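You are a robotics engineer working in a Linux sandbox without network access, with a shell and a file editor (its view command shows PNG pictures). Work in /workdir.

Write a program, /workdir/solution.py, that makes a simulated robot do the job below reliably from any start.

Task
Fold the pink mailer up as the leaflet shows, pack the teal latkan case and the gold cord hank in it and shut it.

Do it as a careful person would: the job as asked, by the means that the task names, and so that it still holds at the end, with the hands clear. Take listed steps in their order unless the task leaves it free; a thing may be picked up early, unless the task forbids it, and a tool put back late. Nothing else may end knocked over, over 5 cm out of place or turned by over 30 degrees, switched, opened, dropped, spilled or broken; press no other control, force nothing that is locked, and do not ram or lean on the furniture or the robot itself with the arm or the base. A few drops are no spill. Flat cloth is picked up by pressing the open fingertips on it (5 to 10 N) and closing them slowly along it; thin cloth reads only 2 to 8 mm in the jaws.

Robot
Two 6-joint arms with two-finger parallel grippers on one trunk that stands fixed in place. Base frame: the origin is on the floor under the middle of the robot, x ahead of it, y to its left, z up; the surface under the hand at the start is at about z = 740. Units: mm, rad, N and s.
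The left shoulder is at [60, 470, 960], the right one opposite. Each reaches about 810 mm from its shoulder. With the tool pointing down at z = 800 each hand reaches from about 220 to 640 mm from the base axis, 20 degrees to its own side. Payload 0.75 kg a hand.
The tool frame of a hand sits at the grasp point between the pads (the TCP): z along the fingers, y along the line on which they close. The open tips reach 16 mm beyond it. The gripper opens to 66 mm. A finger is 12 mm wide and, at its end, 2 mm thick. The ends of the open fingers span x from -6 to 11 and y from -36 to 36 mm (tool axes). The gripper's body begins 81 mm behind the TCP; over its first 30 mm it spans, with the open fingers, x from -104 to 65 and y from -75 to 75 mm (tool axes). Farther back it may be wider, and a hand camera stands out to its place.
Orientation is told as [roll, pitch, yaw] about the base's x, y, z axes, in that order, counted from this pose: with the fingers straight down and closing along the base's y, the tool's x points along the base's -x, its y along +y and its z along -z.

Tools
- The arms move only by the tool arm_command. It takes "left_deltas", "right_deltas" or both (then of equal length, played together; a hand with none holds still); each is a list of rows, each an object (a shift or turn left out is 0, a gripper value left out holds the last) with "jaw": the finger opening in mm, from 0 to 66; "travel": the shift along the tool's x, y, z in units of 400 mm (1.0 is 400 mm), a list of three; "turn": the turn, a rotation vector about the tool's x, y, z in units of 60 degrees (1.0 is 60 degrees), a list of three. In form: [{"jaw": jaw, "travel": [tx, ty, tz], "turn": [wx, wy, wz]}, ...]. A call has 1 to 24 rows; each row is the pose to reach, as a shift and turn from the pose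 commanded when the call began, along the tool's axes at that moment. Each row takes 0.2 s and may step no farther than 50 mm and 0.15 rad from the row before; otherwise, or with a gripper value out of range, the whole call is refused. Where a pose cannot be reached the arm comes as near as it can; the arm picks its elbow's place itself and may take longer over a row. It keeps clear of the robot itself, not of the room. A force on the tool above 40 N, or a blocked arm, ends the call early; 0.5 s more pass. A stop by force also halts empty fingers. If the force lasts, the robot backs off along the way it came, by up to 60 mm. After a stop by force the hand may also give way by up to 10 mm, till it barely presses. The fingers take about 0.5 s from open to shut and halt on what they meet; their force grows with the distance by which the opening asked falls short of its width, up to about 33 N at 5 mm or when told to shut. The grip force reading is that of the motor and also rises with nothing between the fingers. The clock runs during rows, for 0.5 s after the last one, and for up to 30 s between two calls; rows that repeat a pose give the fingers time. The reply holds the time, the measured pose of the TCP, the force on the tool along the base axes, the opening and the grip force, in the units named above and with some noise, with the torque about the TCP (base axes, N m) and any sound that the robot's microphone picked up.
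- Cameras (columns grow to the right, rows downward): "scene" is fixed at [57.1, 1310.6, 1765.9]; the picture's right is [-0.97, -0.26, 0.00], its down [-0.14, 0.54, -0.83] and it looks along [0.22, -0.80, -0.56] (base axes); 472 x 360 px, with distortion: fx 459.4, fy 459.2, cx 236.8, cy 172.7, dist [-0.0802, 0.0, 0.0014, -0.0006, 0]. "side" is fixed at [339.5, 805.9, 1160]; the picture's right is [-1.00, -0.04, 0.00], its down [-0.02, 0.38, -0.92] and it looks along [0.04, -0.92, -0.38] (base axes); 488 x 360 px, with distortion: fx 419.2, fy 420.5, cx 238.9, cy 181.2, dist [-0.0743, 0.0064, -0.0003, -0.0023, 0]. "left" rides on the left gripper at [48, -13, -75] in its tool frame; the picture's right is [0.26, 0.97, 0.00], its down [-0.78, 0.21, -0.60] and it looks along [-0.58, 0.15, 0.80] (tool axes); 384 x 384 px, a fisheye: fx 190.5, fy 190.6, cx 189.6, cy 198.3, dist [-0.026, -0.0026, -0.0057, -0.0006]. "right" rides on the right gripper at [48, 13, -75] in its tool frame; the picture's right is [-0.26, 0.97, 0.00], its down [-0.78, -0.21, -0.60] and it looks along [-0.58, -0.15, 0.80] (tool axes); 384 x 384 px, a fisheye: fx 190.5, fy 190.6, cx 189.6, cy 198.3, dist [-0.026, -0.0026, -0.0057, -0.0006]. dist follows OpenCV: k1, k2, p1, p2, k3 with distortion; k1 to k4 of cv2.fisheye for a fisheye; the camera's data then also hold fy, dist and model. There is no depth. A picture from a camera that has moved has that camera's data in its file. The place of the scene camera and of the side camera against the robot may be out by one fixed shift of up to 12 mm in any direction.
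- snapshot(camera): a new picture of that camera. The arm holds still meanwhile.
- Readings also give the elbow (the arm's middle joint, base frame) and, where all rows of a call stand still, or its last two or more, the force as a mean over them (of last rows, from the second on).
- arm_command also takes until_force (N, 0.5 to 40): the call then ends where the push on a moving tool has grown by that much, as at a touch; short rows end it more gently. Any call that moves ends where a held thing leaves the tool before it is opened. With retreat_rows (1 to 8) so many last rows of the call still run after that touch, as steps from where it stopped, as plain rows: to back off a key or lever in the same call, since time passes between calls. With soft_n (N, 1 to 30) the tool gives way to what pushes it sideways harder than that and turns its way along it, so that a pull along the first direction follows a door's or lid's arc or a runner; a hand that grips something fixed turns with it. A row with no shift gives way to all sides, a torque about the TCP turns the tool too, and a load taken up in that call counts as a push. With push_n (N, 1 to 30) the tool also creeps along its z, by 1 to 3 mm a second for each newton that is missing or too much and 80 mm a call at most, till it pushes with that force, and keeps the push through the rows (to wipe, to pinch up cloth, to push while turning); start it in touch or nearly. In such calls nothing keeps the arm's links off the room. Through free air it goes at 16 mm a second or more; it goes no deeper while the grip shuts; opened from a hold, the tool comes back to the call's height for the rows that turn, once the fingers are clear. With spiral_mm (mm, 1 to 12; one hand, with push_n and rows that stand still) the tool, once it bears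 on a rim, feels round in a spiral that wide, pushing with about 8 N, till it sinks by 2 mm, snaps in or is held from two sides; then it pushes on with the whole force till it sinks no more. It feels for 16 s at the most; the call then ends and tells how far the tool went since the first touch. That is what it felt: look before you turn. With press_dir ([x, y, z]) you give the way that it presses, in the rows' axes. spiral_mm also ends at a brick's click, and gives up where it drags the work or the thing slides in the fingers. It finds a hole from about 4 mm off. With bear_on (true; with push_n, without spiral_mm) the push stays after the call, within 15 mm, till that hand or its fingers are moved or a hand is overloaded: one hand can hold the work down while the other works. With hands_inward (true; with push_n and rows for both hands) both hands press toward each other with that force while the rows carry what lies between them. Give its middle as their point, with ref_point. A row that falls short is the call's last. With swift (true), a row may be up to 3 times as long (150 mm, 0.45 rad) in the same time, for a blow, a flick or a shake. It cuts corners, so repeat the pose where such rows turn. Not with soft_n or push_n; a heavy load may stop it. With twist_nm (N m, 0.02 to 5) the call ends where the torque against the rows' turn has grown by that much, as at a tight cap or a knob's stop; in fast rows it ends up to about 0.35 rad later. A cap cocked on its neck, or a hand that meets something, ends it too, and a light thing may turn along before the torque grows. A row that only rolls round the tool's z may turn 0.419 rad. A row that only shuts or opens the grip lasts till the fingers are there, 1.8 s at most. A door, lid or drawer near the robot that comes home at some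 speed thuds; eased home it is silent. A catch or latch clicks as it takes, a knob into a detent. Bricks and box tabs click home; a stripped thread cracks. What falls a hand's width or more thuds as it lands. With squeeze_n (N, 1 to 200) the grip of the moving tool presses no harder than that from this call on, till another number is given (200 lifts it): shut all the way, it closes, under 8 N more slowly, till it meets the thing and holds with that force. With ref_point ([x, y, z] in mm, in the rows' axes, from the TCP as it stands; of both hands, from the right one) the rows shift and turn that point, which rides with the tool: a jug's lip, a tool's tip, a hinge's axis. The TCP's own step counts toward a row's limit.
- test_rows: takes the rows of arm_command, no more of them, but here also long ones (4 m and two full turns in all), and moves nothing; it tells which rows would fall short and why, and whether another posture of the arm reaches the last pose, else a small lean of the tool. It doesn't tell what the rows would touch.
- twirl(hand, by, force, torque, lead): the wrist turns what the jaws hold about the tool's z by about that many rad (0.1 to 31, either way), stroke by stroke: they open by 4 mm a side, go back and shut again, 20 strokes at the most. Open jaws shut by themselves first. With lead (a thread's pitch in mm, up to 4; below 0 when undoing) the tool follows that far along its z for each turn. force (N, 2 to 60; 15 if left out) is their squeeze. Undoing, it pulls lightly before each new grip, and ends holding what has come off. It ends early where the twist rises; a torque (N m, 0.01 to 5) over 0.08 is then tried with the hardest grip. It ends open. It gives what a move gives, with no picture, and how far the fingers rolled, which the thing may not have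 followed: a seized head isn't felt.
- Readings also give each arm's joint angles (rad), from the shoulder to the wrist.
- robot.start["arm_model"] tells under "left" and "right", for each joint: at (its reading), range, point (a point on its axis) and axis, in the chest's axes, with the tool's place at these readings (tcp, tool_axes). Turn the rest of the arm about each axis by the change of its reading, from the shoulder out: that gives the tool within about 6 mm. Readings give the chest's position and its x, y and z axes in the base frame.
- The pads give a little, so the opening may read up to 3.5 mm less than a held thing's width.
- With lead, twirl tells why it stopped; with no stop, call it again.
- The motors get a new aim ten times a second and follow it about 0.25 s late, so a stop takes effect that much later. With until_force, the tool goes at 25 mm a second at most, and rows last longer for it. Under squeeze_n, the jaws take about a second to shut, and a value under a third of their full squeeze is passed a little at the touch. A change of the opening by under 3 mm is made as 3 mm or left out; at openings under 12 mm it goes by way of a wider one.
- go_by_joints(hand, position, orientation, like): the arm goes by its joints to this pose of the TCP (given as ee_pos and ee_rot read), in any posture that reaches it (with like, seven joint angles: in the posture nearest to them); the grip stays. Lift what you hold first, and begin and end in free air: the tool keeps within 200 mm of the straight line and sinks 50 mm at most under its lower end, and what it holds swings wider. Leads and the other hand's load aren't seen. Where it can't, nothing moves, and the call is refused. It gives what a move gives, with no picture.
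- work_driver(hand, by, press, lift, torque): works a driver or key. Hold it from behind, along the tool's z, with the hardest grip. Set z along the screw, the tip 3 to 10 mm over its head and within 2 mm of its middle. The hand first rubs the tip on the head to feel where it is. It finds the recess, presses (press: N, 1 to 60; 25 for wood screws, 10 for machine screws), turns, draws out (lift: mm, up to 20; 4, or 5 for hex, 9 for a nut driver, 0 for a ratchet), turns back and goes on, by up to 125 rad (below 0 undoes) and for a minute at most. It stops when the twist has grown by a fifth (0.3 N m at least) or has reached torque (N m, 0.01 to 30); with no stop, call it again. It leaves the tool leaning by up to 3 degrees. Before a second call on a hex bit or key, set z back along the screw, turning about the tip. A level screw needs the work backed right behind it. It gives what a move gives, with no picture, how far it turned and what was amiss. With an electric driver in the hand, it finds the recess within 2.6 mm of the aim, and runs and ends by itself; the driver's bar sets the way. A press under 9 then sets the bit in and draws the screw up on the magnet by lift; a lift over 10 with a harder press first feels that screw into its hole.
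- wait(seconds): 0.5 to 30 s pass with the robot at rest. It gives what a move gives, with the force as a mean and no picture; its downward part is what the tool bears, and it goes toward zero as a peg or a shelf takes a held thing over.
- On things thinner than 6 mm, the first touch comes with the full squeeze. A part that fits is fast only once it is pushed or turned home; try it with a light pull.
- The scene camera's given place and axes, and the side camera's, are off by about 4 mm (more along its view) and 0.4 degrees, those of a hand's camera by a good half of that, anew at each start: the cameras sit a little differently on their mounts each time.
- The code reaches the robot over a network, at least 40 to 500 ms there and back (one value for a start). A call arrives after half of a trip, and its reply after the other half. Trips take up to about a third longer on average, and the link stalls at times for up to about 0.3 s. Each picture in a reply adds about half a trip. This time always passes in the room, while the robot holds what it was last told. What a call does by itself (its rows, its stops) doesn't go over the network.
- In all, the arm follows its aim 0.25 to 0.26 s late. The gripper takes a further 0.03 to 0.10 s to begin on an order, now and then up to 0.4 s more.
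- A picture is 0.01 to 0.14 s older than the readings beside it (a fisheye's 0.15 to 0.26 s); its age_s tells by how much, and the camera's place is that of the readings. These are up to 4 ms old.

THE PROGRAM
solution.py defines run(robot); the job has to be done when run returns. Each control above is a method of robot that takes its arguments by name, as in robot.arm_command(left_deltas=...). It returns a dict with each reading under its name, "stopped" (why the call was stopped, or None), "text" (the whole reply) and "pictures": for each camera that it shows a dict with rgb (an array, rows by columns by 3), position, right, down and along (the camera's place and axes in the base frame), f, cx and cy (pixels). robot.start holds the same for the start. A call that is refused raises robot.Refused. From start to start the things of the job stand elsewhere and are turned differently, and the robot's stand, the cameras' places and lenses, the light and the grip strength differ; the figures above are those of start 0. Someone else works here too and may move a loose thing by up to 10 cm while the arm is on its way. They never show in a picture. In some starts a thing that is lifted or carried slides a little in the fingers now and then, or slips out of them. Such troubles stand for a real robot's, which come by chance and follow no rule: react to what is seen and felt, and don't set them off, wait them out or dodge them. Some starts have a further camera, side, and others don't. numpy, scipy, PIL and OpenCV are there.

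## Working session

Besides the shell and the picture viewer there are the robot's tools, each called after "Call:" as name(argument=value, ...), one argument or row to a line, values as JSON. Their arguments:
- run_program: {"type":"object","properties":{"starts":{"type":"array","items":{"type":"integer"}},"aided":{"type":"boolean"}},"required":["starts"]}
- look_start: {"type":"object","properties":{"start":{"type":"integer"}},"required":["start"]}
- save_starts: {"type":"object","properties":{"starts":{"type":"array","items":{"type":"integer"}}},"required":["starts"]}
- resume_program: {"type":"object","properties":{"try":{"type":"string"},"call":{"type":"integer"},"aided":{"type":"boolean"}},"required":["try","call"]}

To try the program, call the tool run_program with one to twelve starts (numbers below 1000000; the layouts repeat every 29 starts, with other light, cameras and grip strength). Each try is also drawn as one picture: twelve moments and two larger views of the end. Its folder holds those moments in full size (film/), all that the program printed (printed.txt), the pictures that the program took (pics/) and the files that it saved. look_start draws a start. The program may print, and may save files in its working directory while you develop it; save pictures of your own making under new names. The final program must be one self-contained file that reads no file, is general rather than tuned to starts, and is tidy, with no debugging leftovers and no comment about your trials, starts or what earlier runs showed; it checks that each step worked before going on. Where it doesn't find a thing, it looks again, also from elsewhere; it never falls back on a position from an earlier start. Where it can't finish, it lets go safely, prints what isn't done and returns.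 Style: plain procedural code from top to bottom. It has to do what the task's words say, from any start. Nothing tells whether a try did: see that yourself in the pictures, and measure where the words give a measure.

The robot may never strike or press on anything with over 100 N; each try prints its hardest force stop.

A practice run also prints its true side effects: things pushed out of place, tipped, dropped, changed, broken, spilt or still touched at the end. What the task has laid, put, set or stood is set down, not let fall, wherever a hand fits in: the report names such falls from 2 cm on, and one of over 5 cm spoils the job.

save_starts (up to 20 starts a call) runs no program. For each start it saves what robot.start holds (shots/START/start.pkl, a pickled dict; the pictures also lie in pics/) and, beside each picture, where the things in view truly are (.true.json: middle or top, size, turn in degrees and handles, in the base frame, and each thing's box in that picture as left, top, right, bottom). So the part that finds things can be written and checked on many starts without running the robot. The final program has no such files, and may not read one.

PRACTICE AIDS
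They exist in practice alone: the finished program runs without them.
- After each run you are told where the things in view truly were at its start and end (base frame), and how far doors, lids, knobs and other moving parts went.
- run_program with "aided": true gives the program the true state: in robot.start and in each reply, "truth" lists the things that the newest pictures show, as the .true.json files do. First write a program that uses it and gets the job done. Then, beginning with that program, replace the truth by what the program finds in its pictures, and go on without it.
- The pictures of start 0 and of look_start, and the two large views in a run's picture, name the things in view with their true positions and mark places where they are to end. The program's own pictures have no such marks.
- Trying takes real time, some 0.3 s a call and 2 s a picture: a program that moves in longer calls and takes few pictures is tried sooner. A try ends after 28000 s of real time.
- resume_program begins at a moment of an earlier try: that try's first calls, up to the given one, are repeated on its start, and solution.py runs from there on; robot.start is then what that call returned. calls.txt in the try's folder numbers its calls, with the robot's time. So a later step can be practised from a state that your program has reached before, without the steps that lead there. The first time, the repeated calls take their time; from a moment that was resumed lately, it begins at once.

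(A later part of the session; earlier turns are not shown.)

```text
truly, parts that move: pink mailer left front ear turns from 90 (shut) to 0 (open) degrees: -0 at the start, -49.9 to 148.6 on the way, 89.5 at the end; pink mailer right outer wall turns from 90 (shut) to 0 (open) degrees: -0 at the start, -0 to 90.4 on the way, 89.6 at the end; pink mailer right back ear turns from 90 (shut) to 0 (open) degrees: 0 at the start, 0 to 172 on the way, 89.5 at the end; pink mailer right wall top turns from 90 (shut) to 0 (open) degrees: 0 at the start, -0.2 to 128.2 on the way, 85 at the end; pink mailer right inner wall turns from 90 (shut) to 0 (open) degrees: 0 at the start, -9.2 to 109.3 on the way, 94.3 at the end; pink mailer front wall turns from 90 (shut) to 0 (open) degrees: 0 at the start, 0 to 152.4 on the way, 89.2 at the end; pink mailer left outer wall turns from 90 (shut) to 0 (open) degrees: -0 at the start, -0 to 90.4 on the way, 89.6 at the end; pink mailer back wall turns from 90 (shut) to 0 (open) degrees: -0 at the start, -0 to 91.2 on the way, 91.2 at the end
The mailer is folded, packed and shut.

start 5816: the program ran to its end; ended at 1079 s after 518 calls; force stops 0; side effects: none; picture: runs/110_start5816/film.png
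truly, at the start (base frame, mm): pink mailer middle [287.0, -75.0, 741.0], turned -99.0 degrees; teal latkan case middle [354.0, 255.0, 749.0], turned -2.0 degrees; pink mailer inside top [291.0, -76.0, 743.0], turned -99.0 degrees; gold cord hank middle [412.0, -373.0, 748.0], turned -107.0 degrees; pink mailer left wall top middle [311.0, 83.0, 741.0], turned to 0.0 degrees (shut 90.0, open 0.0); pink mailer left outer wall middle [306.0, 48.0, 741.0], turned to -0.0 degrees (shut 90.0, open 0.0); pink mailer left back ear middle [390.0, 26.0, 741.0], turned to 0.0 degrees (shut 90.0, open 0.0); pink mailer left inner wall middle [316.0, 117.0, 741.0], turned to 0.0 degrees (shut 90.0, open 0.0); pink mailer left front ear middle [219.0, 51.0, 741.0], turned to -0.0 degrees (shut 90.0, open 0.0); pink mailer left lid wing middle [476.0, 3.0, 741.0], turned to 0.0 degrees (shut 90.0, open 0.0); pink mailer back wall middle [375.0, -88.0, 741.0], turned to -0.0 degrees (shut 90.0, open 0.0); pink mailer front wall middle [201.0, -62.0, 741.0], turned to 0.0 degrees (shut 90.0, open 0.0); pink mailer lid middle [460.0, -101.0, 741.0], turned to -0.0 degrees (shut 90.0, open 0.0); pink mailer right outer wall middle [269.0, -199.0, 741.0], turned to -0.0 degrees (shut 90.0, open 0.0); pink mailer right back ear middle [356.0, -202.0, 741.0], turned to 0.0 degrees (shut 90.0, open 0.0); pink mailer right wall top middle [264.0, -233.0, 741.0], turned to 0.0 degrees (shut 90.0, open 0.0)
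truly, at the end (base frame, mm): pink mailer middle [367.0, 2.0, 741.0], turned -90.0 degrees; teal latkan case middle [390.0, 4.0, 752.0], turned 1.0 degrees; pink mailer inside top [371.0, 2.0, 743.0], turned -90.0 degrees; gold cord hank middle [386.0, 0.0, 769.0], turned -1.0 degrees; pink mailer left wall top middle [367.0, 92.0, 804.0], turned to 91.8 degrees (shut 90.0, open 0.0); pink mailer right wall top middle [367.0, -88.0, 805.0], turned to 88.8 degrees (shut 90.0, open 0.0); pink mailer left outer wall middle [367.0, 96.0, 773.0], turned to 89.6 degrees (shut 90.0, open 0.0); pink mailer left lid wing middle [368.0, 85.0, 779.0], turned to 88.0 degrees (shut 90.0, open 0.0); pink mailer left front ear middle [335.0, 92.0, 772.0], turned to 89.5 degrees (shut 90.0, open 0.0); pink mailer right outer wall middle [367.0, -91.0, 773.0], turned to 89.6 degrees (shut 90.0, open 0.0); pink mailer left inner wall middle [367.0, 89.0, 773.0], turned to 88.5 degrees (shut 90.0, open 0.0); pink mailer right lid wing middle [368.0, -79.0, 779.0], turned to 91.7 degrees (shut 90.0, open 0.0); pink mailer right front ear middle [335.0, -88.0, 772.0], turned to 89.5 degrees (shut 90.0, open 0.0); pink mailer right inner wall middle [367.0, -84.0, 774.0], turned to 90.6 degrees (shut 90.0, open 0.0); pink mailer left back ear middle [398.0, 92.0, 771.0], turned to 89.5 degrees (shut 90.0, open 0.0); pink mailer right back ear middle [398.0, -88.0, 771.0], turned to 89.5 degrees (shut 90.0, open 0.0)
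truly, parts that move: pink mailer left wall top turns from 90 (shut) to 0 (open) degrees: 0 at the start, -0.4 to 126.1 on the way, 91.8 at the end; pink mailer left outer wall turns from 90 (shut) to 0 (open) degrees: -0 at the start, -0 to 90.4 on the way, 89.6 at the end; pink mailer left back ear turns from 90 (shut) to 0 (open) degrees: 0 at the start, 0 to 172 on the way, 89.5 at the end; pink mailer left inner wall turns from 90 (shut) to 0 (open) degrees: 0 at the start, -11 to 110.4 on the way, 88.5 at the end; pink mailer left front ear turns from 90 (shut) to 0 (open) degrees: -0 at the start, -15.8 to 147.4 on the way, 89.5 at the end; pink mailer left lid wing turns from 90 (shut) to 0 (open) degrees: 0 at the start, -1.4 to 154 on the way, 88 at the end; pink mailer back wall turns from 90 (shut) to 0 (open) degrees: -0 at the start, -0 to 91.2 on the way, 91.2 at the end; pink mailer front wall turns from 90 (shut) to 0 (open) degrees: 0 at the start, 0 to 142.2 on the way, 89.2 at the end
The mailer is folded, packed and shut.

start 5820: the program ran to its end; ended at 1230 s after 519 calls; force stops 0; side effects: none; picture: runs/110_start5820/film.png
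truly, at the start (base frame, mm): pink mailer middle [306.0, 85.0, 741.0], turned -76.0 degrees; teal latkan case middle [422.0, 377.0, 749.0], turned -52.0 degrees; pink mailer inside top [310.0, 86.0, 743.0], turned -76.0 degrees; gold cord hank middle [325.0, -224.0, 748.0], turned 1.0 degrees; pink mailer left lid wing middle [450.0, 230.0, 741.0], turned to 0.0 degrees (shut 90.0, open 0.0); pink mailer left back ear middle [362.0, 218.0, 741.0], turned to 0.0 degrees (shut 90.0, open 0.0); pink mailer right front ear middle [250.0, -47.0, 741.0], turned to -0.0 degrees (shut 90.0, open 0.0); pink mailer right outer wall middle [337.0, -36.0, 741.0], turned to -0.0 degrees (shut 90.0, open 0.0); pink mailer lid middle [475.0, 128.0, 741.0], turned to -0.0 degrees (shut 90.0, open 0.0); pink mailer right wall top middle [345.0, -70.0, 741.0], turned to 0.0 degrees (shut 90.0, open 0.0); pink mailer left inner wall middle [259.0, 273.0, 741.0], turned to 0.0 degrees (shut 90.0, open 0.0); pink mailer left wall top middle [267.0, 240.0, 741.0], turned to 0.0 degrees (shut 90.0, open 0.0); pink mailer right inner wall middle [353.0, -103.0, 741.0], turned to 0.0 degrees (shut 90.0, open 0.0); pink mailer tuck flap middle [556.0, 148.0, 741.0], turned to -0.0 degrees (shut 90.0, open 0.0); pink mailer left outer wall middle [276.0, 206.0, 741.0], turned to -0.0 degrees (shut 90.0, open 0.0); pink mailer back wall middle [392.0, 107.0, 741.0], turned to -0.0 degrees (shut 90.0, open 0.0)
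truly, at the end (base frame, mm): pink mailer middle [381.0, 7.0, 741.0], turned -90.0 degrees; teal latkan case middle [409.0, 12.0, 752.0], turned -180.0 degrees; pink mailer inside top [385.0, 7.0, 743.0], turned -90.0 degrees; gold cord hank middle [399.0, 3.0, 769.0], turned 0.0 degrees; pink mailer left wall top middle [381.0, 97.0, 805.0], turned to 89.2 degrees (shut 90.0, open 0.0); pink mailer right wall top middle [381.0, -84.0, 805.0], turned to 85.4 degrees (shut 90.0, open 0.0); pink mailer left outer wall middle [381.0, 100.0, 773.0], turned to 89.6 degrees (shut 90.0, open 0.0); pink mailer left lid wing middle [382.0, 88.0, 779.0], turned to 90.5 degrees (shut 90.0, open 0.0); pink mailer right outer wall middle [382.0, -87.0, 773.0], turned to 89.6 degrees (shut 90.0, open 0.0); pink mailer left front ear middle [349.0, 97.0, 772.0], turned to 89.5 degrees (shut 90.0, open 0.0); pink mailer right lid wing middle [382.0, -75.0, 779.0], turned to 91.0 degrees (shut 90.0, open 0.0); pink mailer right front ear middle [350.0, -84.0, 772.0], turned to 89.5 degrees (shut 90.0, open 0.0); pink mailer left inner wall middle [381.0, 93.0, 774.0], turned to 91.0 degrees (shut 90.0, open 0.0); pink mailer right inner wall middle [381.0, -80.0, 774.0], turned to 94.0 degrees (shut 90.0, open 0.0); pink mailer left back ear middle [412.0, 97.0, 771.0], turned to 89.8 degrees (shut 90.0, open 0.0); pink mailer right back ear middle [412.0, -83.0, 771.0], turned to 89.5 degrees (shut 90.0, open 0.0)
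truly, parts that move: pink mailer left lid wing turns from 90 (shut) to 0 (open) degrees: 0 at the start, -1.5 to 155.4 on the way, 90.5 at the end; pink mailer left back ear turns from 90 (shut) to 0 (open) degrees: 0 at the start, 0 to 172 on the way, 89.8 at the end; pink mailer right front ear turns from 90 (shut) to 0 (open) degrees: -0 at the start, -14.6 to 147.5 on the way, 89.5 at the end; pink mailer right outer wall turns from 90 (shut) to 0 (open) degrees: -0 at the start, -1.6 to 90.4 on the way, 89.6 at the end; pink mailer lid turns from 90 (shut) to 0 (open) degrees: -0 at the start, -5.2 to 91.2 on the way, 91.2 at the end; pink mailer right wall top turns from 90 (shut) to 0 (open) degrees: 0 at the start, -1.4 to 121.1 on the way, 85.4 at the end; pink mailer left inner wall turns from 90 (shut) to 0 (open) degrees: 0 at the start, 0 to 111 on the way, 91 at the end; pink mailer left wall top turns from 90 (shut) to 0 (open) degrees: 0 at the start, -0.2 to 122.7 on the way, 89.2 at the end
The mailer is folded, packed and shut.

start 5821: the program ran to its end; ended at 1143 s after 519 calls; force stops 0; side effects: none; picture: runs/110_start5821/film.png
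truly, at the start (base frame, mm): pink mailer middle [292.0, -138.0, 741.0], turned -67.0 degrees; teal latkan case middle [387.0, 219.0, 749.0], turned 153.0 degrees; pink mailer inside top [296.0, -137.0, 743.0], turned -67.0 degrees; gold cord hank middle [421.0, -425.0, 748.0], turned -1.0 degrees; pink mailer right inner wall middle [368.0, -317.0, 741.0], turned to 0.0 degrees (shut 90.0, open 0.0); pink mailer right wall top middle [354.0, -286.0, 741.0], turned to 0.0 degrees (shut 90.0, open 0.0); pink mailer left back ear middle [327.0, 1.0, 741.0], turned to 0.0 degrees (shut 90.0, open 0.0); pink mailer left wall top middle [230.0, 9.0, 741.0], turned to 0.0 degrees (shut 90.0, open 0.0); pink mailer left outer wall middle [243.0, -23.0, 741.0], turned to -0.0 degrees (shut 90.0, open 0.0); pink mailer left inner wall middle [216.0, 40.0, 741.0], turned to 0.0 degrees (shut 90.0, open 0.0); pink mailer right outer wall middle [341.0, -254.0, 741.0], turned to -0.0 degrees (shut 90.0, open 0.0); pink mailer right front ear middle [257.0, -278.0, 741.0], turned to -0.0 degrees (shut 90.0, open 0.0); pink mailer left lid wing middle [412.0, 27.0, 741.0], turned to 0.0 degrees (shut 90.0, open 0.0); pink mailer left front ear middle [167.0, -66.0, 741.0], turned to -0.0 degrees (shut 90.0, open 0.0); pink mailer back wall middle [373.0, -104.0, 741.0], turned to -0.0 degrees (shut 90.0, open 0.0); pink mailer right back ear middle [417.0, -211.0, 741.0], turned to 0.0 degrees (shut 90.0, open 0.0)
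truly, at the end (base frame, mm): pink mailer middle [356.0, -3.0, 741.0], turned -89.0 degrees; teal latkan case middle [384.0, 0.0, 752.0], turned 1.0 degrees; pink mailer inside top [360.0, -3.0, 743.0], turned -89.0 degrees; pink mailer left wall top middle [355.0, 88.0, 804.0], turned to 94.4 degrees (shut 90.0, open 0.0); pink mailer right wall top middle [357.0, -93.0, 804.0], turned to 93.7 degrees (shut 90.0, open 0.0); pink mailer left outer wall middle [355.0, 91.0, 773.0], turned to 89.6 degrees (shut 90.0, open 0.0); pink mailer left lid wing middle [356.0, 79.0, 779.0], turned to 91.3 degrees (shut 90.0, open 0.0); pink mailer right outer wall middle [357.0, -96.0, 773.0], turned to 89.6 degrees (shut 90.0, open 0.0); pink mailer left front ear middle [323.0, 87.0, 772.0], turned to 89.5 degrees (shut 90.0, open 0.0); pink mailer right front ear middle [325.0, -93.0, 772.0], turned to 89.5 degrees (shut 90.0, open 0.0); pink mailer left inner wall middle [355.0, 84.0, 773.0], turned to 85.6 degrees (shut 90.0, open 0.0); pink mailer right lid wing middle [358.0, -84.0, 779.0], turned to 91.8 degrees (shut 90.0, open 0.0); pink mailer right inner wall middle [357.0, -89.0, 773.0], turned to 85.6 degrees (shut 90.0, open 0.0); pink mailer left back ear middle [386.0, 88.0, 771.0], turned to 89.5 degrees (shut 90.0, open 0.0); pink mailer right back ear middle [388.0, -92.0, 771.0], turned to 89.5 degrees (shut 90.0, open 0.0); pink mailer lid middle [356.0, -3.0, 802.0], turned to 91.1 degrees (shut 90.0, open 0.0)
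truly, parts that move: pink mailer right inner wall turns from 90 (shut) to 0 (open) degrees: 0 at the start, -10.2 to 108.8 on the way, 85.6 at the end; pink mailer right wall top turns from 90 (shut) to 0 (open) degrees: 0 at the start, 0 to 129.1 on the way, 93.7 at the end; pink mailer left back ear turns from 90 (shut) to 0 (open) degrees: 0 at the start, 0 to 172 on the way, 89.5 at the end; pink mailer left wall top turns from 90 (shut) to 0 (open) degrees: 0 at the start, -0.8 to 127.6 on the way, 94.4 at the end; pink mailer left outer wall turns from 90 (shut) to 0 (open) degrees: -0 at the start, -0 to 90.5 on the way, 89.6 at the end; pink mailer left inner wall turns from 90 (shut) to 0 (open) degrees: 0 at the start, -8.6 to 110.9 on the way, 85.6 at the end; pink mailer right outer wall turns from 90 (shut) to 0 (open) degrees: -0 at the start, -0.1 to 90.4 on the way, 89.6 at the end; pink mailer right front ear turns from 90 (shut) to 0 (open) degrees: -0 at the start, -6.1 to 148.2 on the way, 89.5 at the end
The mailer is folded, packed and shut.

start 5822: the program ran to its end; ended at 1143 s after 512 calls; force stops 0; side effects: none; picture: runs/110_start5822/film.png
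truly, at the start (base frame, mm): pink mailer middle [297.0, 32.0, 741.0], turned -96.0 degrees; teal latkan case middle [380.0, 342.0, 749.0], turned -172.0 degrees; pink mailer inside top [301.0, 32.0, 743.0], turned -96.0 degrees; gold cord hank middle [357.0, -264.0, 748.0], turned -17.0 degrees; pink mailer left back ear middle [394.0, 138.0, 741.0], turned to 0.0 degrees (shut 90.0, open 0.0); pink mailer left wall top middle [313.0, 191.0, 741.0], turned to 0.0 degrees (shut 90.0, open 0.0); pink mailer left outer wall middle [309.0, 157.0, 741.0], turned to -0.0 degrees (shut 90.0, open 0.0); pink mailer left inner wall middle [316.0, 226.0, 741.0], turned to 0.0 degrees (shut 90.0, open 0.0); pink mailer right back ear middle [371.0, -91.0, 741.0], turned to 0.0 degrees (shut 90.0, open 0.0); pink mailer right outer wall middle [284.0, -92.0, 741.0], turned to -0.0 degrees (shut 90.0, open 0.0); pink mailer right wall top middle [281.0, -127.0, 741.0], turned to 0.0 degrees (shut 90.0, open 0.0); pink mailer left lid wing middle [481.0, 120.0, 741.0], turned to 0.0 degrees (shut 90.0, open 0.0); pink mailer right inner wall middle [277.0, -161.0, 741.0], turned to 0.0 degrees (shut 90.0, open 0.0); pink mailer right lid wing middle [460.0, -90.0, 741.0], turned to 0.0 degrees (shut 90.0, open 0.0); pink mailer back wall middle [384.0, 24.0, 741.0], turned to -0.0 degrees (shut 90.0, open 0.0); pink mailer left front ear middle [222.0, 155.0, 741.0], turned to -0.0 degrees (shut 90.0, open 0.0)
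truly, at the end (base frame, mm): pink mailer middle [372.0, 6.0, 741.0], turned -89.0 degrees; teal latkan case middle [393.0, 6.0, 752.0], turned -177.0 degrees; pink mailer inside top [376.0, 6.0, 743.0], turned -89.0 degrees; gold cord hank middle [395.0, 5.0, 769.0], turned 2.0 degrees; pink mailer left wall top middle [370.0, 96.0, 805.0], turned to 88.2 degrees (shut 90.0, open 0.0); pink mailer right wall top middle [373.0, -84.0, 805.0], turned to 86.0 degrees (shut 90.0, open 0.0); pink mailer right outer wall middle [373.0, -87.0, 773.0], turned to 89.6 degrees (shut 90.0, open 0.0); pink mailer left outer wall middle [370.0, 100.0, 773.0], turned to 89.6 degrees (shut 90.0, open 0.0); pink mailer left lid wing middle [371.0, 88.0, 779.0], turned to 91.2 degrees (shut 90.0, open 0.0); pink mailer right front ear middle [341.0, -84.0, 772.0], turned to 89.5 degrees (shut 90.0, open 0.0); pink mailer right lid wing middle [374.0, -75.0, 779.0], turned to 92.8 degrees (shut 90.0, open 0.0); pink mailer left front ear middle [338.0, 96.0, 772.0], turned to 89.5 degrees (shut 90.0, open 0.0); pink mailer left inner wall middle [370.0, 93.0, 774.0], turned to 91.9 degrees (shut 90.0, open 0.0); pink mailer right inner wall middle [373.0, -80.0, 774.0], turned to 93.3 degrees (shut 90.0, open 0.0); pink mailer left back ear middle [401.0, 97.0, 771.0], turned to 89.5 degrees (shut 90.0, open 0.0); pink mailer right back ear middle [404.0, -84.0, 771.0], turned to 89.5 degrees (shut 90.0, open 0.0)
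truly, parts that move: pink mailer left back ear turns from 90 (shut) to 0 (open) degrees: 0 at the start, 0 to 172 on the way, 89.5 at the end; pink mailer left wall top turns from 90 (shut) to 0 (open) degrees: 0 at the start, -1.6 to 127 on the way, 88.2 at the end; pink mailer left outer wall turns from 90 (shut) to 0 (open) degrees: -0 at the start, -0 to 90.4 on the way, 89.6 at the end; pink mailer left inner wall turns from 90 (shut) to 0 (open) degrees: 0 at the start, -0.1 to 111.2 on the way, 91.9 at the end; pink mailer right back ear turns from 90 (shut) to 0 (open) degrees: 0 at the start, 0 to 172 on the way, 89.5 at the end; pink mailer right outer wall turns from 90 (shut) to 0 (open) degrees: -0 at the start, -1 to 90.4 on the way, 89.6 at the end; pink mailer right wall top turns from 90 (shut) to 0 (open) degrees: 0 at the start, -1.2 to 113.5 on the way, 86 at the end; pink mailer left lid wing turns from 90 (shut) to 0 (open) degrees: 0 at the start, -0.9 to 153.9 on the way, 91.2 at the end
The mailer is folded, packed and shut.

start 5823: the program ran to its end; ended at 1086 s after 524 calls; force stops 0; side effects: none; picture: runs/110_start5823/film.png
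truly, at the start (base frame, mm): pink mailer middle [366.0, 116.0, 741.0], turned -120.0 degrees; teal latkan case middle [484.0, 354.0, 749.0], turned -120.0 degrees; pink mailer inside top [370.0, 114.0, 743.0], turned -120.0 degrees; gold cord hank middle [424.0, -248.0, 748.0], turned 86.0 degrees; pink mailer right back ear middle [383.0, -27.0, 741.0], turned to 0.0 degrees (shut 90.0, open 0.0); pink mailer right inner wall middle [268.0, -52.0, 741.0], turned to 0.0 degrees (shut 90.0, open 0.0); pink mailer right wall top middle [286.0, -22.0, 741.0], turned to -0.0 degrees (shut 90.0, open 0.0); pink mailer left front ear middle [349.0, 259.0, 741.0], turned to -0.0 degrees (shut 90.0, open 0.0); pink mailer right outer wall middle [303.0, 8.0, 741.0], turned to -0.0 degrees (shut 90.0, open 0.0); pink mailer right lid wing middle [464.0, -63.0, 741.0], turned to 0.0 degrees (shut 90.0, open 0.0); pink mailer left wall top middle [447.0, 254.0, 741.0], turned to 0.0 degrees (shut 90.0, open 0.0); pink mailer left outer wall middle [429.0, 224.0, 741.0], turned to -0.0 degrees (shut 90.0, open 0.0); pink mailer left inner wall middle [464.0, 284.0, 741.0], turned to 0.0 degrees (shut 90.0, open 0.0); pink mailer front wall middle [291.0, 160.0, 741.0], turned to 0.0 degrees (shut 90.0, open 0.0); pink mailer right front ear middle [234.0, 60.0, 741.0], turned to -0.0 degrees (shut 90.0, open 0.0); pink mailer back wall middle [442.0, 72.0, 741.0], turned to -0.0 degrees (shut 90.0, open 0.0)
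truly, at the end (base frame, mm): pink mailer middle [362.0, 8.0, 741.0], turned -92.0 degrees; teal latkan case middle [384.0, 9.0, 752.0], turned 180.0 degrees; pink mailer inside top [366.0, 8.0, 743.0], turned -92.0 degrees; gold cord hank middle [380.0, 3.0, 769.0], turned 180.0 degrees; pink mailer right wall top middle [359.0, -82.0, 805.0], turned to 90.3 degrees (shut 90.0, open 0.0); pink mailer left wall top middle [365.0, 98.0, 805.0], turned to 89.5 degrees (shut 90.0, open 0.0); pink mailer right outer wall middle [358.0, -86.0, 773.0], turned to 89.6 degrees (shut 90.0, open 0.0); pink mailer left outer wall middle [366.0, 101.0, 773.0], turned to 89.6 degrees (shut 90.0, open 0.0); pink mailer right lid wing middle [360.0, -73.0, 779.0], turned to 92.0 degrees (shut 90.0, open 0.0); pink mailer right front ear middle [327.0, -81.0, 772.0], turned to 89.5 degrees (shut 90.0, open 0.0); pink mailer left lid wing middle [366.0, 89.0, 779.0], turned to 92.0 degrees (shut 90.0, open 0.0); pink mailer left front ear middle [334.0, 99.0, 772.0], turned to 89.5 degrees (shut 90.0, open 0.0); pink mailer right inner wall middle [359.0, -79.0, 773.0], turned to 89.0 degrees (shut 90.0, open 0.0); pink mailer left inner wall middle [365.0, 94.0, 774.0], turned to 90.4 degrees (shut 90.0, open 0.0); pink mailer left back ear middle [396.0, 97.0, 771.0], turned to 89.5 degrees (shut 90.0, open 0.0); pink mailer right back ear middle [389.0, -83.0, 771.0], turned to 89.8 degrees (shut 90.0, open 0.0)
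truly, parts that move: pink mailer right back ear turns from 90 (shut) to 0 (open) degrees: 0 at the start, 0 to 172 on the way, 89.8 at the end; pink mailer right inner wall turns from 90 (shut) to 0 (open) degrees: 0 at the start, -1.1 to 105.7 on the way, 89 at the end; pink mailer right wall top turns from 90 (shut) to 0 (open) degrees: -0 at the start, -0.5 to 128 on the way, 90.3 at the end; pink mailer left front ear turns from 90 (shut) to 0 (open) degrees: -0 at the start, -8 to 148.5 on the way, 89.5 at the end; pink mailer right outer wall turns from 90 (shut) to 0 (open) degrees: -0 at the start, -1 to 90.4 on the way, 89.6 at the end; pink mailer right lid wing turns from 90 (shut) to 0 (open) degrees: 0 at the start, 0 to 154 on the way, 92 at the end; pink mailer left wall top turns from 90 (shut) to 0 (open) degrees: 0 at the start, -1.6 to 121.5 on the way, 89.5 at the end; pink mailer left outer wall turns from 90 (shut) to 0 (open) degrees: -0 at the start, -0 to 90.5 on the way, 89.6 at the end
The mailer is folded, packed and shut.

start 5824: the program ran to its end; ended at 1168 s after 532 calls; force stops 0; side effects: none; picture: runs/110_start5824/film.png
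truly, at the start (base frame, mm): pink mailer middle [275.0, 43.0, 741.0], turned -117.0 degrees; teal latkan case middle [350.0, 356.0, 749.0], turned -13.0 degrees; pink mailer inside top [279.0, 41.0, 743.0], turned -117.0 degrees; gold cord hank middle [350.0, -296.0, 748.0], turned -29.0 degrees; pink mailer right back ear middle [300.0, -99.0, 741.0], turned to 0.0 degrees (shut 90.0, open 0.0); pink mailer right lid wing middle [382.0, -130.0, 741.0], turned to 0.0 degrees (shut 90.0, open 0.0); pink mailer back wall middle [353.0, 3.0, 741.0], turned to -0.0 degrees (shut 90.0, open 0.0); pink mailer lid middle [430.0, -37.0, 741.0], turned to -0.0 degrees (shut 90.0, open 0.0); pink mailer right outer wall middle [218.0, -68.0, 741.0], turned to -0.0 degrees (shut 90.0, open 0.0); pink mailer right wall top middle [202.0, -99.0, 741.0], turned to 0.0 degrees (shut 90.0, open 0.0); pink mailer right inner wall middle [186.0, -130.0, 741.0], turned to 0.0 degrees (shut 90.0, open 0.0); pink mailer tuck flap middle [504.0, -74.0, 741.0], turned to -0.0 degrees (shut 90.0, open 0.0); pink mailer right front ear middle [145.0, -19.0, 741.0], turned to -0.0 degrees (shut 90.0, open 0.0); pink mailer left lid wing middle [479.0, 57.0, 741.0], turned to 0.0 degrees (shut 90.0, open 0.0); pink mailer left back ear middle [405.0, 106.0, 741.0], turned to 0.0 degrees (shut 90.0, open 0.0); pink mailer front wall middle [197.0, 83.0, 741.0], turned to 0.0 degrees (shut 90.0, open 0.0)
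truly, at the end (base frame, mm): pink mailer middle [375.0, 6.0, 741.0], turned -90.0 degrees; teal latkan case middle [401.0, 8.0, 752.0], turned 1.0 degrees; pink mailer inside top [379.0, 6.0, 743.0], turned -90.0 degrees; gold cord hank middle [395.0, 3.0, 769.0], turned -1.0 degrees; pink mailer left wall top middle [375.0, 96.0, 805.0], turned to 89.8 degrees (shut 90.0, open 0.0); pink mailer right wall top middle [375.0, -84.0, 805.0], turned to 87.7 degrees (shut 90.0, open 0.0); pink mailer left outer wall middle [375.0, 99.0, 773.0], turned to 89.6 degrees (shut 90.0, open 0.0); pink mailer left lid wing middle [376.0, 89.0, 779.0], turned to 88.3 degrees (shut 90.0, open 0.0); pink mailer right outer wall middle [375.0, -88.0, 773.0], turned to 89.6 degrees (shut 90.0, open 0.0); pink mailer left front ear middle [343.0, 96.0, 772.0], turned to 89.5 degrees (shut 90.0, open 0.0); pink mailer right lid wing middle [375.0, -75.0, 779.0], turned to 92.3 degrees (shut 90.0, open 0.0); pink mailer right front ear middle [343.0, -84.0, 772.0], turned to 89.5 degrees (shut 90.0, open 0.0); pink mailer left inner wall middle [375.0, 93.0, 774.0], turned to 90.5 degrees (shut 90.0, open 0.0); pink mailer right inner wall middle [375.0, -80.0, 774.0], turned to 91.6 degrees (shut 90.0, open 0.0); pink mailer left back ear middle [405.0, 96.0, 771.0], turned to 89.5 degrees (shut 90.0, open 0.0); pink mailer right back ear middle [405.0, -84.0, 771.0], turned to 89.5 degrees (shut 90.0, open 0.0)
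truly, parts that move: pink mailer right back ear turns from 90 (shut) to 0 (open) degrees: 0 at the start, 0 to 172 on the way, 89.5 at the end; pink mailer right lid wing turns from 90 (shut) to 0 (open) degrees: 0 at the start, 0 to 154.5 on the way, 92.3 at the end; pink mailer back wall turns from 90 (shut) to 0 (open) degrees: -0 at the start, -0 to 91.2 on the way, 91.2 at the end; pink mailer lid turns from 90 (shut) to 0 (open) degrees: -0 at the start, -5.4 to 91.2 on the way, 91.2 at the end; pink mailer right outer wall turns from 90 (shut) to 0 (open) degrees: -0 at the start, -0 to 90.4 on the way, 89.6 at the end; pink mailer right wall top turns from 90 (shut) to 0 (open) degrees: 0 at the start, -0.3 to 130.4 on the way, 87.7 at the end; pink mailer right inner wall turns from 90 (shut) to 0 (open) degrees: 0 at the start, -14 to 109.6 on the way, 91.6 at the end; pink mailer tuck flap turns from 90 (shut) to 0 (open) degrees: -0 at the start, -1.6 to 121.8 on the way, 88.4 at the end
The mailer is folded, packed and shut.

start 5825: the program ran to its end; ended at 1219 s after 516 calls; force stops 0; side effects: none; picture: runs/110_start5825/film.png
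truly, at the start (base frame, mm): pink mailer middle [329.0, 100.0, 741.0], turned -87.0 degrees; teal latkan case middle [400.0, 364.0, 749.0], turned 73.0 degrees; pink mailer inside top [333.0, 100.0, 743.0], turned -87.0 degrees; gold cord hank middle [456.0, -232.0, 748.0], turned 3.0 degrees; pink mailer right inner wall middle [339.0, -94.0, 741.0], turned to 0.0 degrees (shut 90.0, open 0.0); pink mailer right wall top middle [338.0, -60.0, 741.0], turned to 0.0 degrees (shut 90.0, open 0.0); pink mailer right outer wall middle [336.0, -25.0, 741.0], turned to -0.0 degrees (shut 90.0, open 0.0); pink mailer right back ear middle [422.0, -10.0, 741.0], turned to 0.0 degrees (shut 90.0, open 0.0); pink mailer right front ear middle [248.0, -20.0, 741.0], turned to -0.0 degrees (shut 90.0, open 0.0); pink mailer right lid wing middle [509.0, 5.0, 741.0], turned to 0.0 degrees (shut 90.0, open 0.0); pink mailer back wall middle [417.0, 105.0, 741.0], turned to -0.0 degrees (shut 90.0, open 0.0); pink mailer front wall middle [241.0, 95.0, 741.0], turned to 0.0 degrees (shut 90.0, open 0.0); pink mailer left wall top middle [319.0, 260.0, 741.0], turned to 0.0 degrees (shut 90.0, open 0.0); pink mailer left inner wall middle [318.0, 294.0, 741.0], turned to 0.0 degrees (shut 90.0, open 0.0); pink mailer left outer wall middle [321.0, 225.0, 741.0], turned to -0.0 degrees (shut 90.0, open 0.0); pink mailer left back ear middle [409.0, 220.0, 741.0], turned to 0.0 degrees (shut 90.0, open 0.0)
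truly, at the end (base frame, mm): pink mailer middle [376.0, 5.0, 741.0], turned -88.0 degrees; teal latkan case middle [400.0, 9.0, 752.0], turned 4.0 degrees; pink mailer inside top [380.0, 6.0, 743.0], turned -88.0 degrees; gold cord hank middle [395.0, 4.0, 769.0], turned 1.0 degrees; pink mailer left wall top middle [373.0, 96.0, 804.0], turned to 90.4 degrees (shut 90.0, open 0.0); pink mailer right wall top middle [378.0, -85.0, 805.0], turned to 87.4 degrees (shut 90.0, open 0.0); pink mailer left outer wall middle [373.0, 99.0, 773.0], turned to 89.6 degrees (shut 90.0, open 0.0); pink mailer left lid wing middle [374.0, 88.0, 779.0], turned to 88.6 degrees (shut 90.0, open 0.0); pink mailer right outer wall middle [378.0, -88.0, 773.0], turned to 89.6 degrees (shut 90.0, open 0.0); pink mailer left front ear middle [341.0, 95.0, 772.0], turned to 89.5 degrees (shut 90.0, open 0.0); pink mailer right lid wing middle [379.0, -76.0, 779.0], turned to 92.0 degrees (shut 90.0, open 0.0); pink mailer left inner wall middle [373.0, 92.0, 773.0], turned to 89.9 degrees (shut 90.0, open 0.0); pink mailer right front ear middle [346.0, -86.0, 772.0], turned to 89.5 degrees (shut 90.0, open 0.0); pink mailer right inner wall middle [378.0, -81.0, 774.0], turned to 91.9 degrees (shut 90.0, open 0.0); pink mailer left back ear middle [404.0, 96.0, 771.0], turned to 89.5 degrees (shut 90.0, open 0.0); pink mailer right back ear middle [409.0, -84.0, 771.0], turned to 89.5 degrees (shut 90.0, open 0.0)
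truly, parts that move: pink mailer right inner wall turns from 90 (shut) to 0 (open) degrees: 0 at the start, -0.1 to 110.9 on the way, 91.9 at the end; pink mailer right wall top turns from 90 (shut) to 0 (open) degrees: 0 at the start, -1.3 to 121.1 on the way, 87.4 at the end; pink mailer right outer wall turns from 90 (shut) to 0 (open) degrees: -0 at the start, -0.5 to 90.4 on the way, 89.6 at the end; pink mailer right back ear turns from 90 (shut) to 0 (open) degrees: 0 at the start, 0 to 172 on the way, 89.5 at the end; pink mailer right front ear turns from 90 (shut) to 0 (open) degrees: -0 at the start, -8.4 to 148.4 on the way, 89.5 at the end; pink mailer right lid wing turns from 90 (shut) to 0 (open) degrees: 0 at the start, 0 to 153.9 on the way, 92 at the end; pink mailer back wall turns from 90 (shut) to 0 (open) degrees: -0 at the start, -0 to 91.2 on the way, 91.2 at the end; pink mailer front wall turns from 90 (shut) to 0 (open) degrees: 0 at the start, 0 to 139 on the way, 89.2 at the end
The mailer is folded, packed and shut.

start 5826: the program ran to its end; ended at 1241 s after 565 calls; force stops 0; side effects: none; picture: runs/110_start5826/film.png
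truly, at the start (base frame, mm): pink mailer middle [346.0, -18.0, 741.0], turned -59.0 degrees; teal latkan case middle [316.0, 301.0, 749.0], turned -123.0 degrees; pink mailer inside top [350.0, -16.0, 743.0], turned -59.0 degrees; gold cord hank middle [346.0, -336.0, 748.0], turned -45.0 degrees; pink mailer left back ear middle [360.0, 125.0, 741.0], turned to 0.0 degrees (shut 90.0, open 0.0); pink mailer left lid wing middle [441.0, 163.0, 741.0], turned to 0.0 degrees (shut 90.0, open 0.0); pink mailer left outer wall middle [281.0, 89.0, 741.0], turned to -0.0 degrees (shut 90.0, open 0.0); pink mailer left wall top middle [263.0, 118.0, 741.0], turned to 0.0 degrees (shut 90.0, open 0.0); pink mailer back wall middle [422.0, 28.0, 741.0], turned to -0.0 degrees (shut 90.0, open 0.0); pink mailer lid middle [495.0, 73.0, 741.0], turned to -0.0 degrees (shut 90.0, open 0.0); pink mailer left inner wall middle [245.0, 148.0, 741.0], turned to 0.0 degrees (shut 90.0, open 0.0); pink mailer tuck flap middle [566.0, 116.0, 741.0], turned to -0.0 degrees (shut 90.0, open 0.0); pink mailer left front ear middle [213.0, 35.0, 741.0], turned to -0.0 degrees (shut 90.0, open 0.0); pink mailer right front ear middle [333.0, -161.0, 741.0], turned to -0.0 degrees (shut 90.0, open 0.0); pink mailer right lid wing middle [551.0, -16.0, 741.0], turned to 0.0 degrees (shut 90.0, open 0.0); pink mailer right outer wall middle [412.0, -125.0, 741.0], turned to -0.0 degrees (shut 90.0, open 0.0)
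truly, at the end (base frame, mm): pink mailer middle [373.0, 3.0, 741.0], turned -88.0 degrees; teal latkan case middle [400.0, 4.0, 752.0], turned -179.0 degrees; pink mailer inside top [377.0, 3.0, 743.0], turned -88.0 degrees; gold cord hank middle [392.0, 6.0, 769.0], turned 1.0 degrees; pink mailer right wall top middle [376.0, -88.0, 805.0], turned to 89.3 degrees (shut 90.0, open 0.0); pink mailer left wall top middle [371.0, 93.0, 805.0], turned to 88.0 degrees (shut 90.0, open 0.0); pink mailer right outer wall middle [376.0, -91.0, 773.0], turned to 89.6 degrees (shut 90.0, open 0.0); pink mailer right lid wing middle [377.0, -79.0, 779.0], turned to 91.5 degrees (shut 90.0, open 0.0); pink mailer right front ear middle [344.0, -88.0, 772.0], turned to 89.5 degrees (shut 90.0, open 0.0); pink mailer left outer wall middle [371.0, 96.0, 773.0], turned to 89.6 degrees (shut 90.0, open 0.0); pink mailer left lid wing middle [372.0, 84.0, 779.0], turned to 91.2 degrees (shut 90.0, open 0.0); pink mailer right inner wall middle [376.0, -84.0, 774.0], turned to 90.0 degrees (shut 90.0, open 0.0); pink mailer left front ear middle [339.0, 92.0, 772.0], turned to 89.5 degrees (shut 90.0, open 0.0); pink mailer left inner wall middle [371.0, 89.0, 774.0], turned to 91.7 degrees (shut 90.0, open 0.0); pink mailer right back ear middle [407.0, -87.0, 771.0], turned to 89.5 degrees (shut 90.0, open 0.0); pink mailer left back ear middle [402.0, 94.0, 771.0], turned to 89.5 degrees (shut 90.0, open 0.0)
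truly, parts that move: pink mailer left back ear turns from 90 (shut) to 0 (open) degrees: 0 at the start, 0 to 172 on the way, 89.5 at the end; pink mailer left lid wing turns from 90 (shut) to 0 (open) degrees: 0 at the start, -1.4 to 153.6 on the way, 91.2 at the end; pink mailer left outer wall turns from 90 (shut) to 0 (open) degrees: -0 at the start, -0 to 90.4 on the way, 89.6 at the end; pink mailer left wall top turns from 90 (shut) to 0 (open) degrees: 0 at the start, -0.7 to 117.9 on the way, 88 at the end; pink mailer back wall turns from 90 (shut) to 0 (open) degrees: -0 at the start, -0 to 92.1 on the way, 91.1 at the end; pink mailer lid turns from 90 (shut) to 0 (open) degrees: -0 at the start, -5.1 to 91.3 on the way, 91.3 at the end; pink mailer left inner wall turns from 90 (shut) to 0 (open) degrees: 0 at the start, 0 to 110.9 on the way, 91.7 at the end; pink mailer tuck flap turns from 90 (shut) to 0 (open) degrees: -0 at the start, -0.8 to 125.1 on the way, 88.3 at the end
Stopped: the lid does not stay down. Not done: shutting the mailer.

start 5827: the program ran to its end; ended at 1155 s after 549 calls; force stops 0; side effects: none; picture: runs/110_start5827/film.png
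truly, at the start (base frame, mm): pink mailer middle [380.0, -84.0, 741.0], turned -116.0 degrees; teal latkan case middle [399.0, 292.0, 749.0], turned -125.0 degrees; pink mailer inside top [383.0, -86.0, 743.0], turned -116.0 degrees; gold cord hank middle [360.0, -389.0, 748.0], turned 15.0 degrees; pink mailer left front ear middle [353.0, 57.0, 741.0], turned to -0.0 degrees (shut 90.0, open 0.0); pink mailer left outer wall middle [435.0, 28.0, 741.0], turned to -0.0 degrees (shut 90.0, open 0.0); pink mailer left wall top middle [450.0, 60.0, 741.0], turned to 0.0 degrees (shut 90.0, open 0.0); pink mailer front wall middle [301.0, -45.0, 741.0], turned to 0.0 degrees (shut 90.0, open 0.0); pink mailer left inner wall middle [465.0, 90.0, 741.0], turned to 0.0 degrees (shut 90.0, open 0.0); pink mailer left back ear middle [508.0, -19.0, 741.0], turned to 0.0 degrees (shut 90.0, open 0.0); pink mailer back wall middle [459.0, -123.0, 741.0], turned to -0.0 degrees (shut 90.0, open 0.0); pink mailer right front ear middle [251.0, -149.0, 741.0], turned to -0.0 degrees (shut 90.0, open 0.0); pink mailer right back ear middle [407.0, -225.0, 741.0], turned to 0.0 degrees (shut 90.0, open 0.0); pink mailer right wall top middle [309.0, -227.0, 741.0], turned to 0.0 degrees (shut 90.0, open 0.0); pink mailer right inner wall middle [294.0, -258.0, 741.0], turned to 0.0 degrees (shut 90.0, open 0.0); pink mailer right outer wall middle [324.0, -196.0, 741.0], turned to -0.0 degrees (shut 90.0, open 0.0)
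truly, at the end (base frame, mm): pink mailer middle [360.0, 4.0, 741.0], turned -90.0 degrees; teal latkan case middle [384.0, 5.0, 752.0], turned -179.0 degrees; pink mailer inside top [364.0, 4.0, 743.0], turned -90.0 degrees; gold cord hank middle [377.0, 0.0, 769.0], turned -2.0 degrees; pink mailer left wall top middle [360.0, 94.0, 805.0], turned to 88.2 degrees (shut 90.0, open 0.0); pink mailer right wall top middle [360.0, -86.0, 805.0], turned to 89.4 degrees (shut 90.0, open 0.0); pink mailer left outer wall middle [360.0, 97.0, 773.0], turned to 89.6 degrees (shut 90.0, open 0.0); pink mailer left lid wing middle [361.0, 86.0, 779.0], turned to 90.8 degrees (shut 90.0, open 0.0); pink mailer right outer wall middle [360.0, -90.0, 773.0], turned to 89.6 degrees (shut 90.0, open 0.0); pink mailer left front ear middle [328.0, 94.0, 772.0], turned to 89.5 degrees (shut 90.0, open 0.0); pink mailer left inner wall middle [360.0, 91.0, 774.0], turned to 91.8 degrees (shut 90.0, open 0.0); pink mailer right lid wing middle [361.0, -78.0, 779.0], turned to 91.1 degrees (shut 90.0, open 0.0); pink mailer right front ear middle [328.0, -86.0, 772.0], turned to 89.5 degrees (shut 90.0, open 0.0); pink mailer right inner wall middle [360.0, -82.0, 774.0], turned to 90.0 degrees (shut 90.0, open 0.0); pink mailer left back ear middle [391.0, 94.0, 771.0], turned to 89.5 degrees (shut 90.0, open 0.0); pink mailer right back ear middle [391.0, -86.0, 771.0], turned to 89.5 degrees (shut 90.0, open 0.0)
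truly, parts that move: pink mailer left front ear turns from 90 (shut) to 0 (open) degrees: -0 at the start, -7.9 to 147.9 on the way, 89.5 at the end; pink mailer left outer wall turns from 90 (shut) to 0 (open) degrees: -0 at the start, -0 to 90.5 on the way, 89.6 at the end; pink mailer left wall top turns from 90 (shut) to 0 (open) degrees: 0 at the start, -1.1 to 134.1 on the way, 88.2 at the end; pink mailer front wall turns from 90 (shut) to 0 (open) degrees: 0 at the start, 0 to 138.7 on the way, 89.2 at the end; pink mailer left inner wall turns from 90 (shut) to 0 (open) degrees: 0 at the start, -8.2 to 110.2 on the way, 91.8 at the end; pink mailer left back ear turns from 90 (shut) to 0 (open) degrees: 0 at the start, 0 to 172 on the way, 89.5 at the end; pink mailer back wall turns from 90 (shut) to 0 (open) degrees: -0 at the start, -0 to 91.2 on the way, 91.2 at the end; pink mailer right front ear turns from 90 (shut) to 0 (open) degrees: -0 at the start, -7.9 to 151.5 on the way, 89.5 at the end
The mailer is folded, packed and shut.
```

```bash
cd /workdir && cp solution.py sol_110.py && cmp solution.py fin/final.py && ls runs | tail -15 && cat runs/110_start5826/printed.txt | tail -20 && ls runs/110_start5826/pics | tail -20 && grep -n "def lid_stays_down" -A70 fin/d.py
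```

```text
107_start2018
108_start2018
109_start2018
110_start5800
110_start5803
110_start5805
110_start5816
110_start5820
110_start5821
110_start5822
110_start5823
110_start5824
110_start5825
110_start5826
110_start5827
Stopped: the lid does not stay down. Not done: shutting the mailer.
589_left.json
589_left.png
590_right.json
590_right.png
596_left.json
596_left.png
597_right.json
597_right.png
604_left.json
604_left.png
605_right.json
605_right.png
608_left.json
608_left.png
609_right.json
609_right.png
614_left.json
614_left.png
615_right.json
615_right.png
554:def lid_stays_down():
555-    """Look along the lid from low at the side, where a small gap shows."""
556-    higher = Pose(-40, 165, 110, out=30, spin=90, jaw=66)
557-    go_above(TOP_VIEW[0])
558-    park(LEFT, 0, 90)
559-    move(LEFT, higher, higher._replace(v=125, z=36, out=45))
560-    expect({'lid': angle('lid')})
561-    see()
562-    move(LEFT, higher)
563-    park(LEFT, 90, 0)
564-    return angle('lid') > 85
565-
566-
567-def shut_mailer():
568-    for side in SIDES:
569-        wing = part(side, 'wing')
570-        achieve(f'the {wing} is not folded', lambda: angle(wing) > 78,
571-                lambda attempt: fold_wing(side, attempt), [wing], LID_VIEW)
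572-    achieve('the flap is not creased', lambda: angle('flap') > 45, crease_flap,
573-            ['lid', 'flap'], LID_VIEW)
574-    achieve('the lid is not shut', lambda: angle('lid') > 72 and state['flush'], shut_lid,
575-            ['lid', 'flap'], LID_VIEW)
576-    wait(5)
577-    achieve('the lid does not stay down', lid_stays_down, shut_lid, ['lid', 'flap'], LID_VIEW, 2)
578-
579-
580-# ---------------------------------------------------------------------------------------------
581-# The job
582-
583-def begin(robot):
584-    state.clear()
585-    state.update(robot=robot, reading=robot.start, clicks=0,
586-                 box=np.array([330, 0, 0, TABLE + HALF]), angles=dict.fromkeys(HINGES, 0.),
587-                 unsure=set(), locked={}, gauged=False, flush=False,
588-                 views=[], things=[dict(thing) for thing in THINGS], carrying=None, load=None)
589-    for side in SIDES:
590-        set_up_arm(side)
591-
592-
593-def give_up(reason, undone):
594-    print(f'Stopped: {reason}. Not done: {"; ".join(undone)}.')
595-    try:
596-        let_go()
597-    except Exception as trouble:
598-        print(f'The hands may not be clear: {trouble}.')
599-
600-
601-def run(robot):
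602-    undone = ['folding the mailer up', 'packing the case and the hank', 'shutting the mailer']
603-    begin(robot)
604-    try:
605-        survey()
606-        make_room()
607-        achieve('the hands are not gauged', lambda: state['gauged'], lambda attempt: gauge())
608-        raise_ends()
609-        make_room()
610-        lock_sides()
611-        undone.pop(0)
612-        pack_things()
613-        undone.pop(0)
614-        shut_mailer()
615-        go_above(CLEAR)
616-    except Exception as reason:
617-        give_up(reason, undone)
618-        return
619-    print('The mailer is folded, packed and shut.')
```

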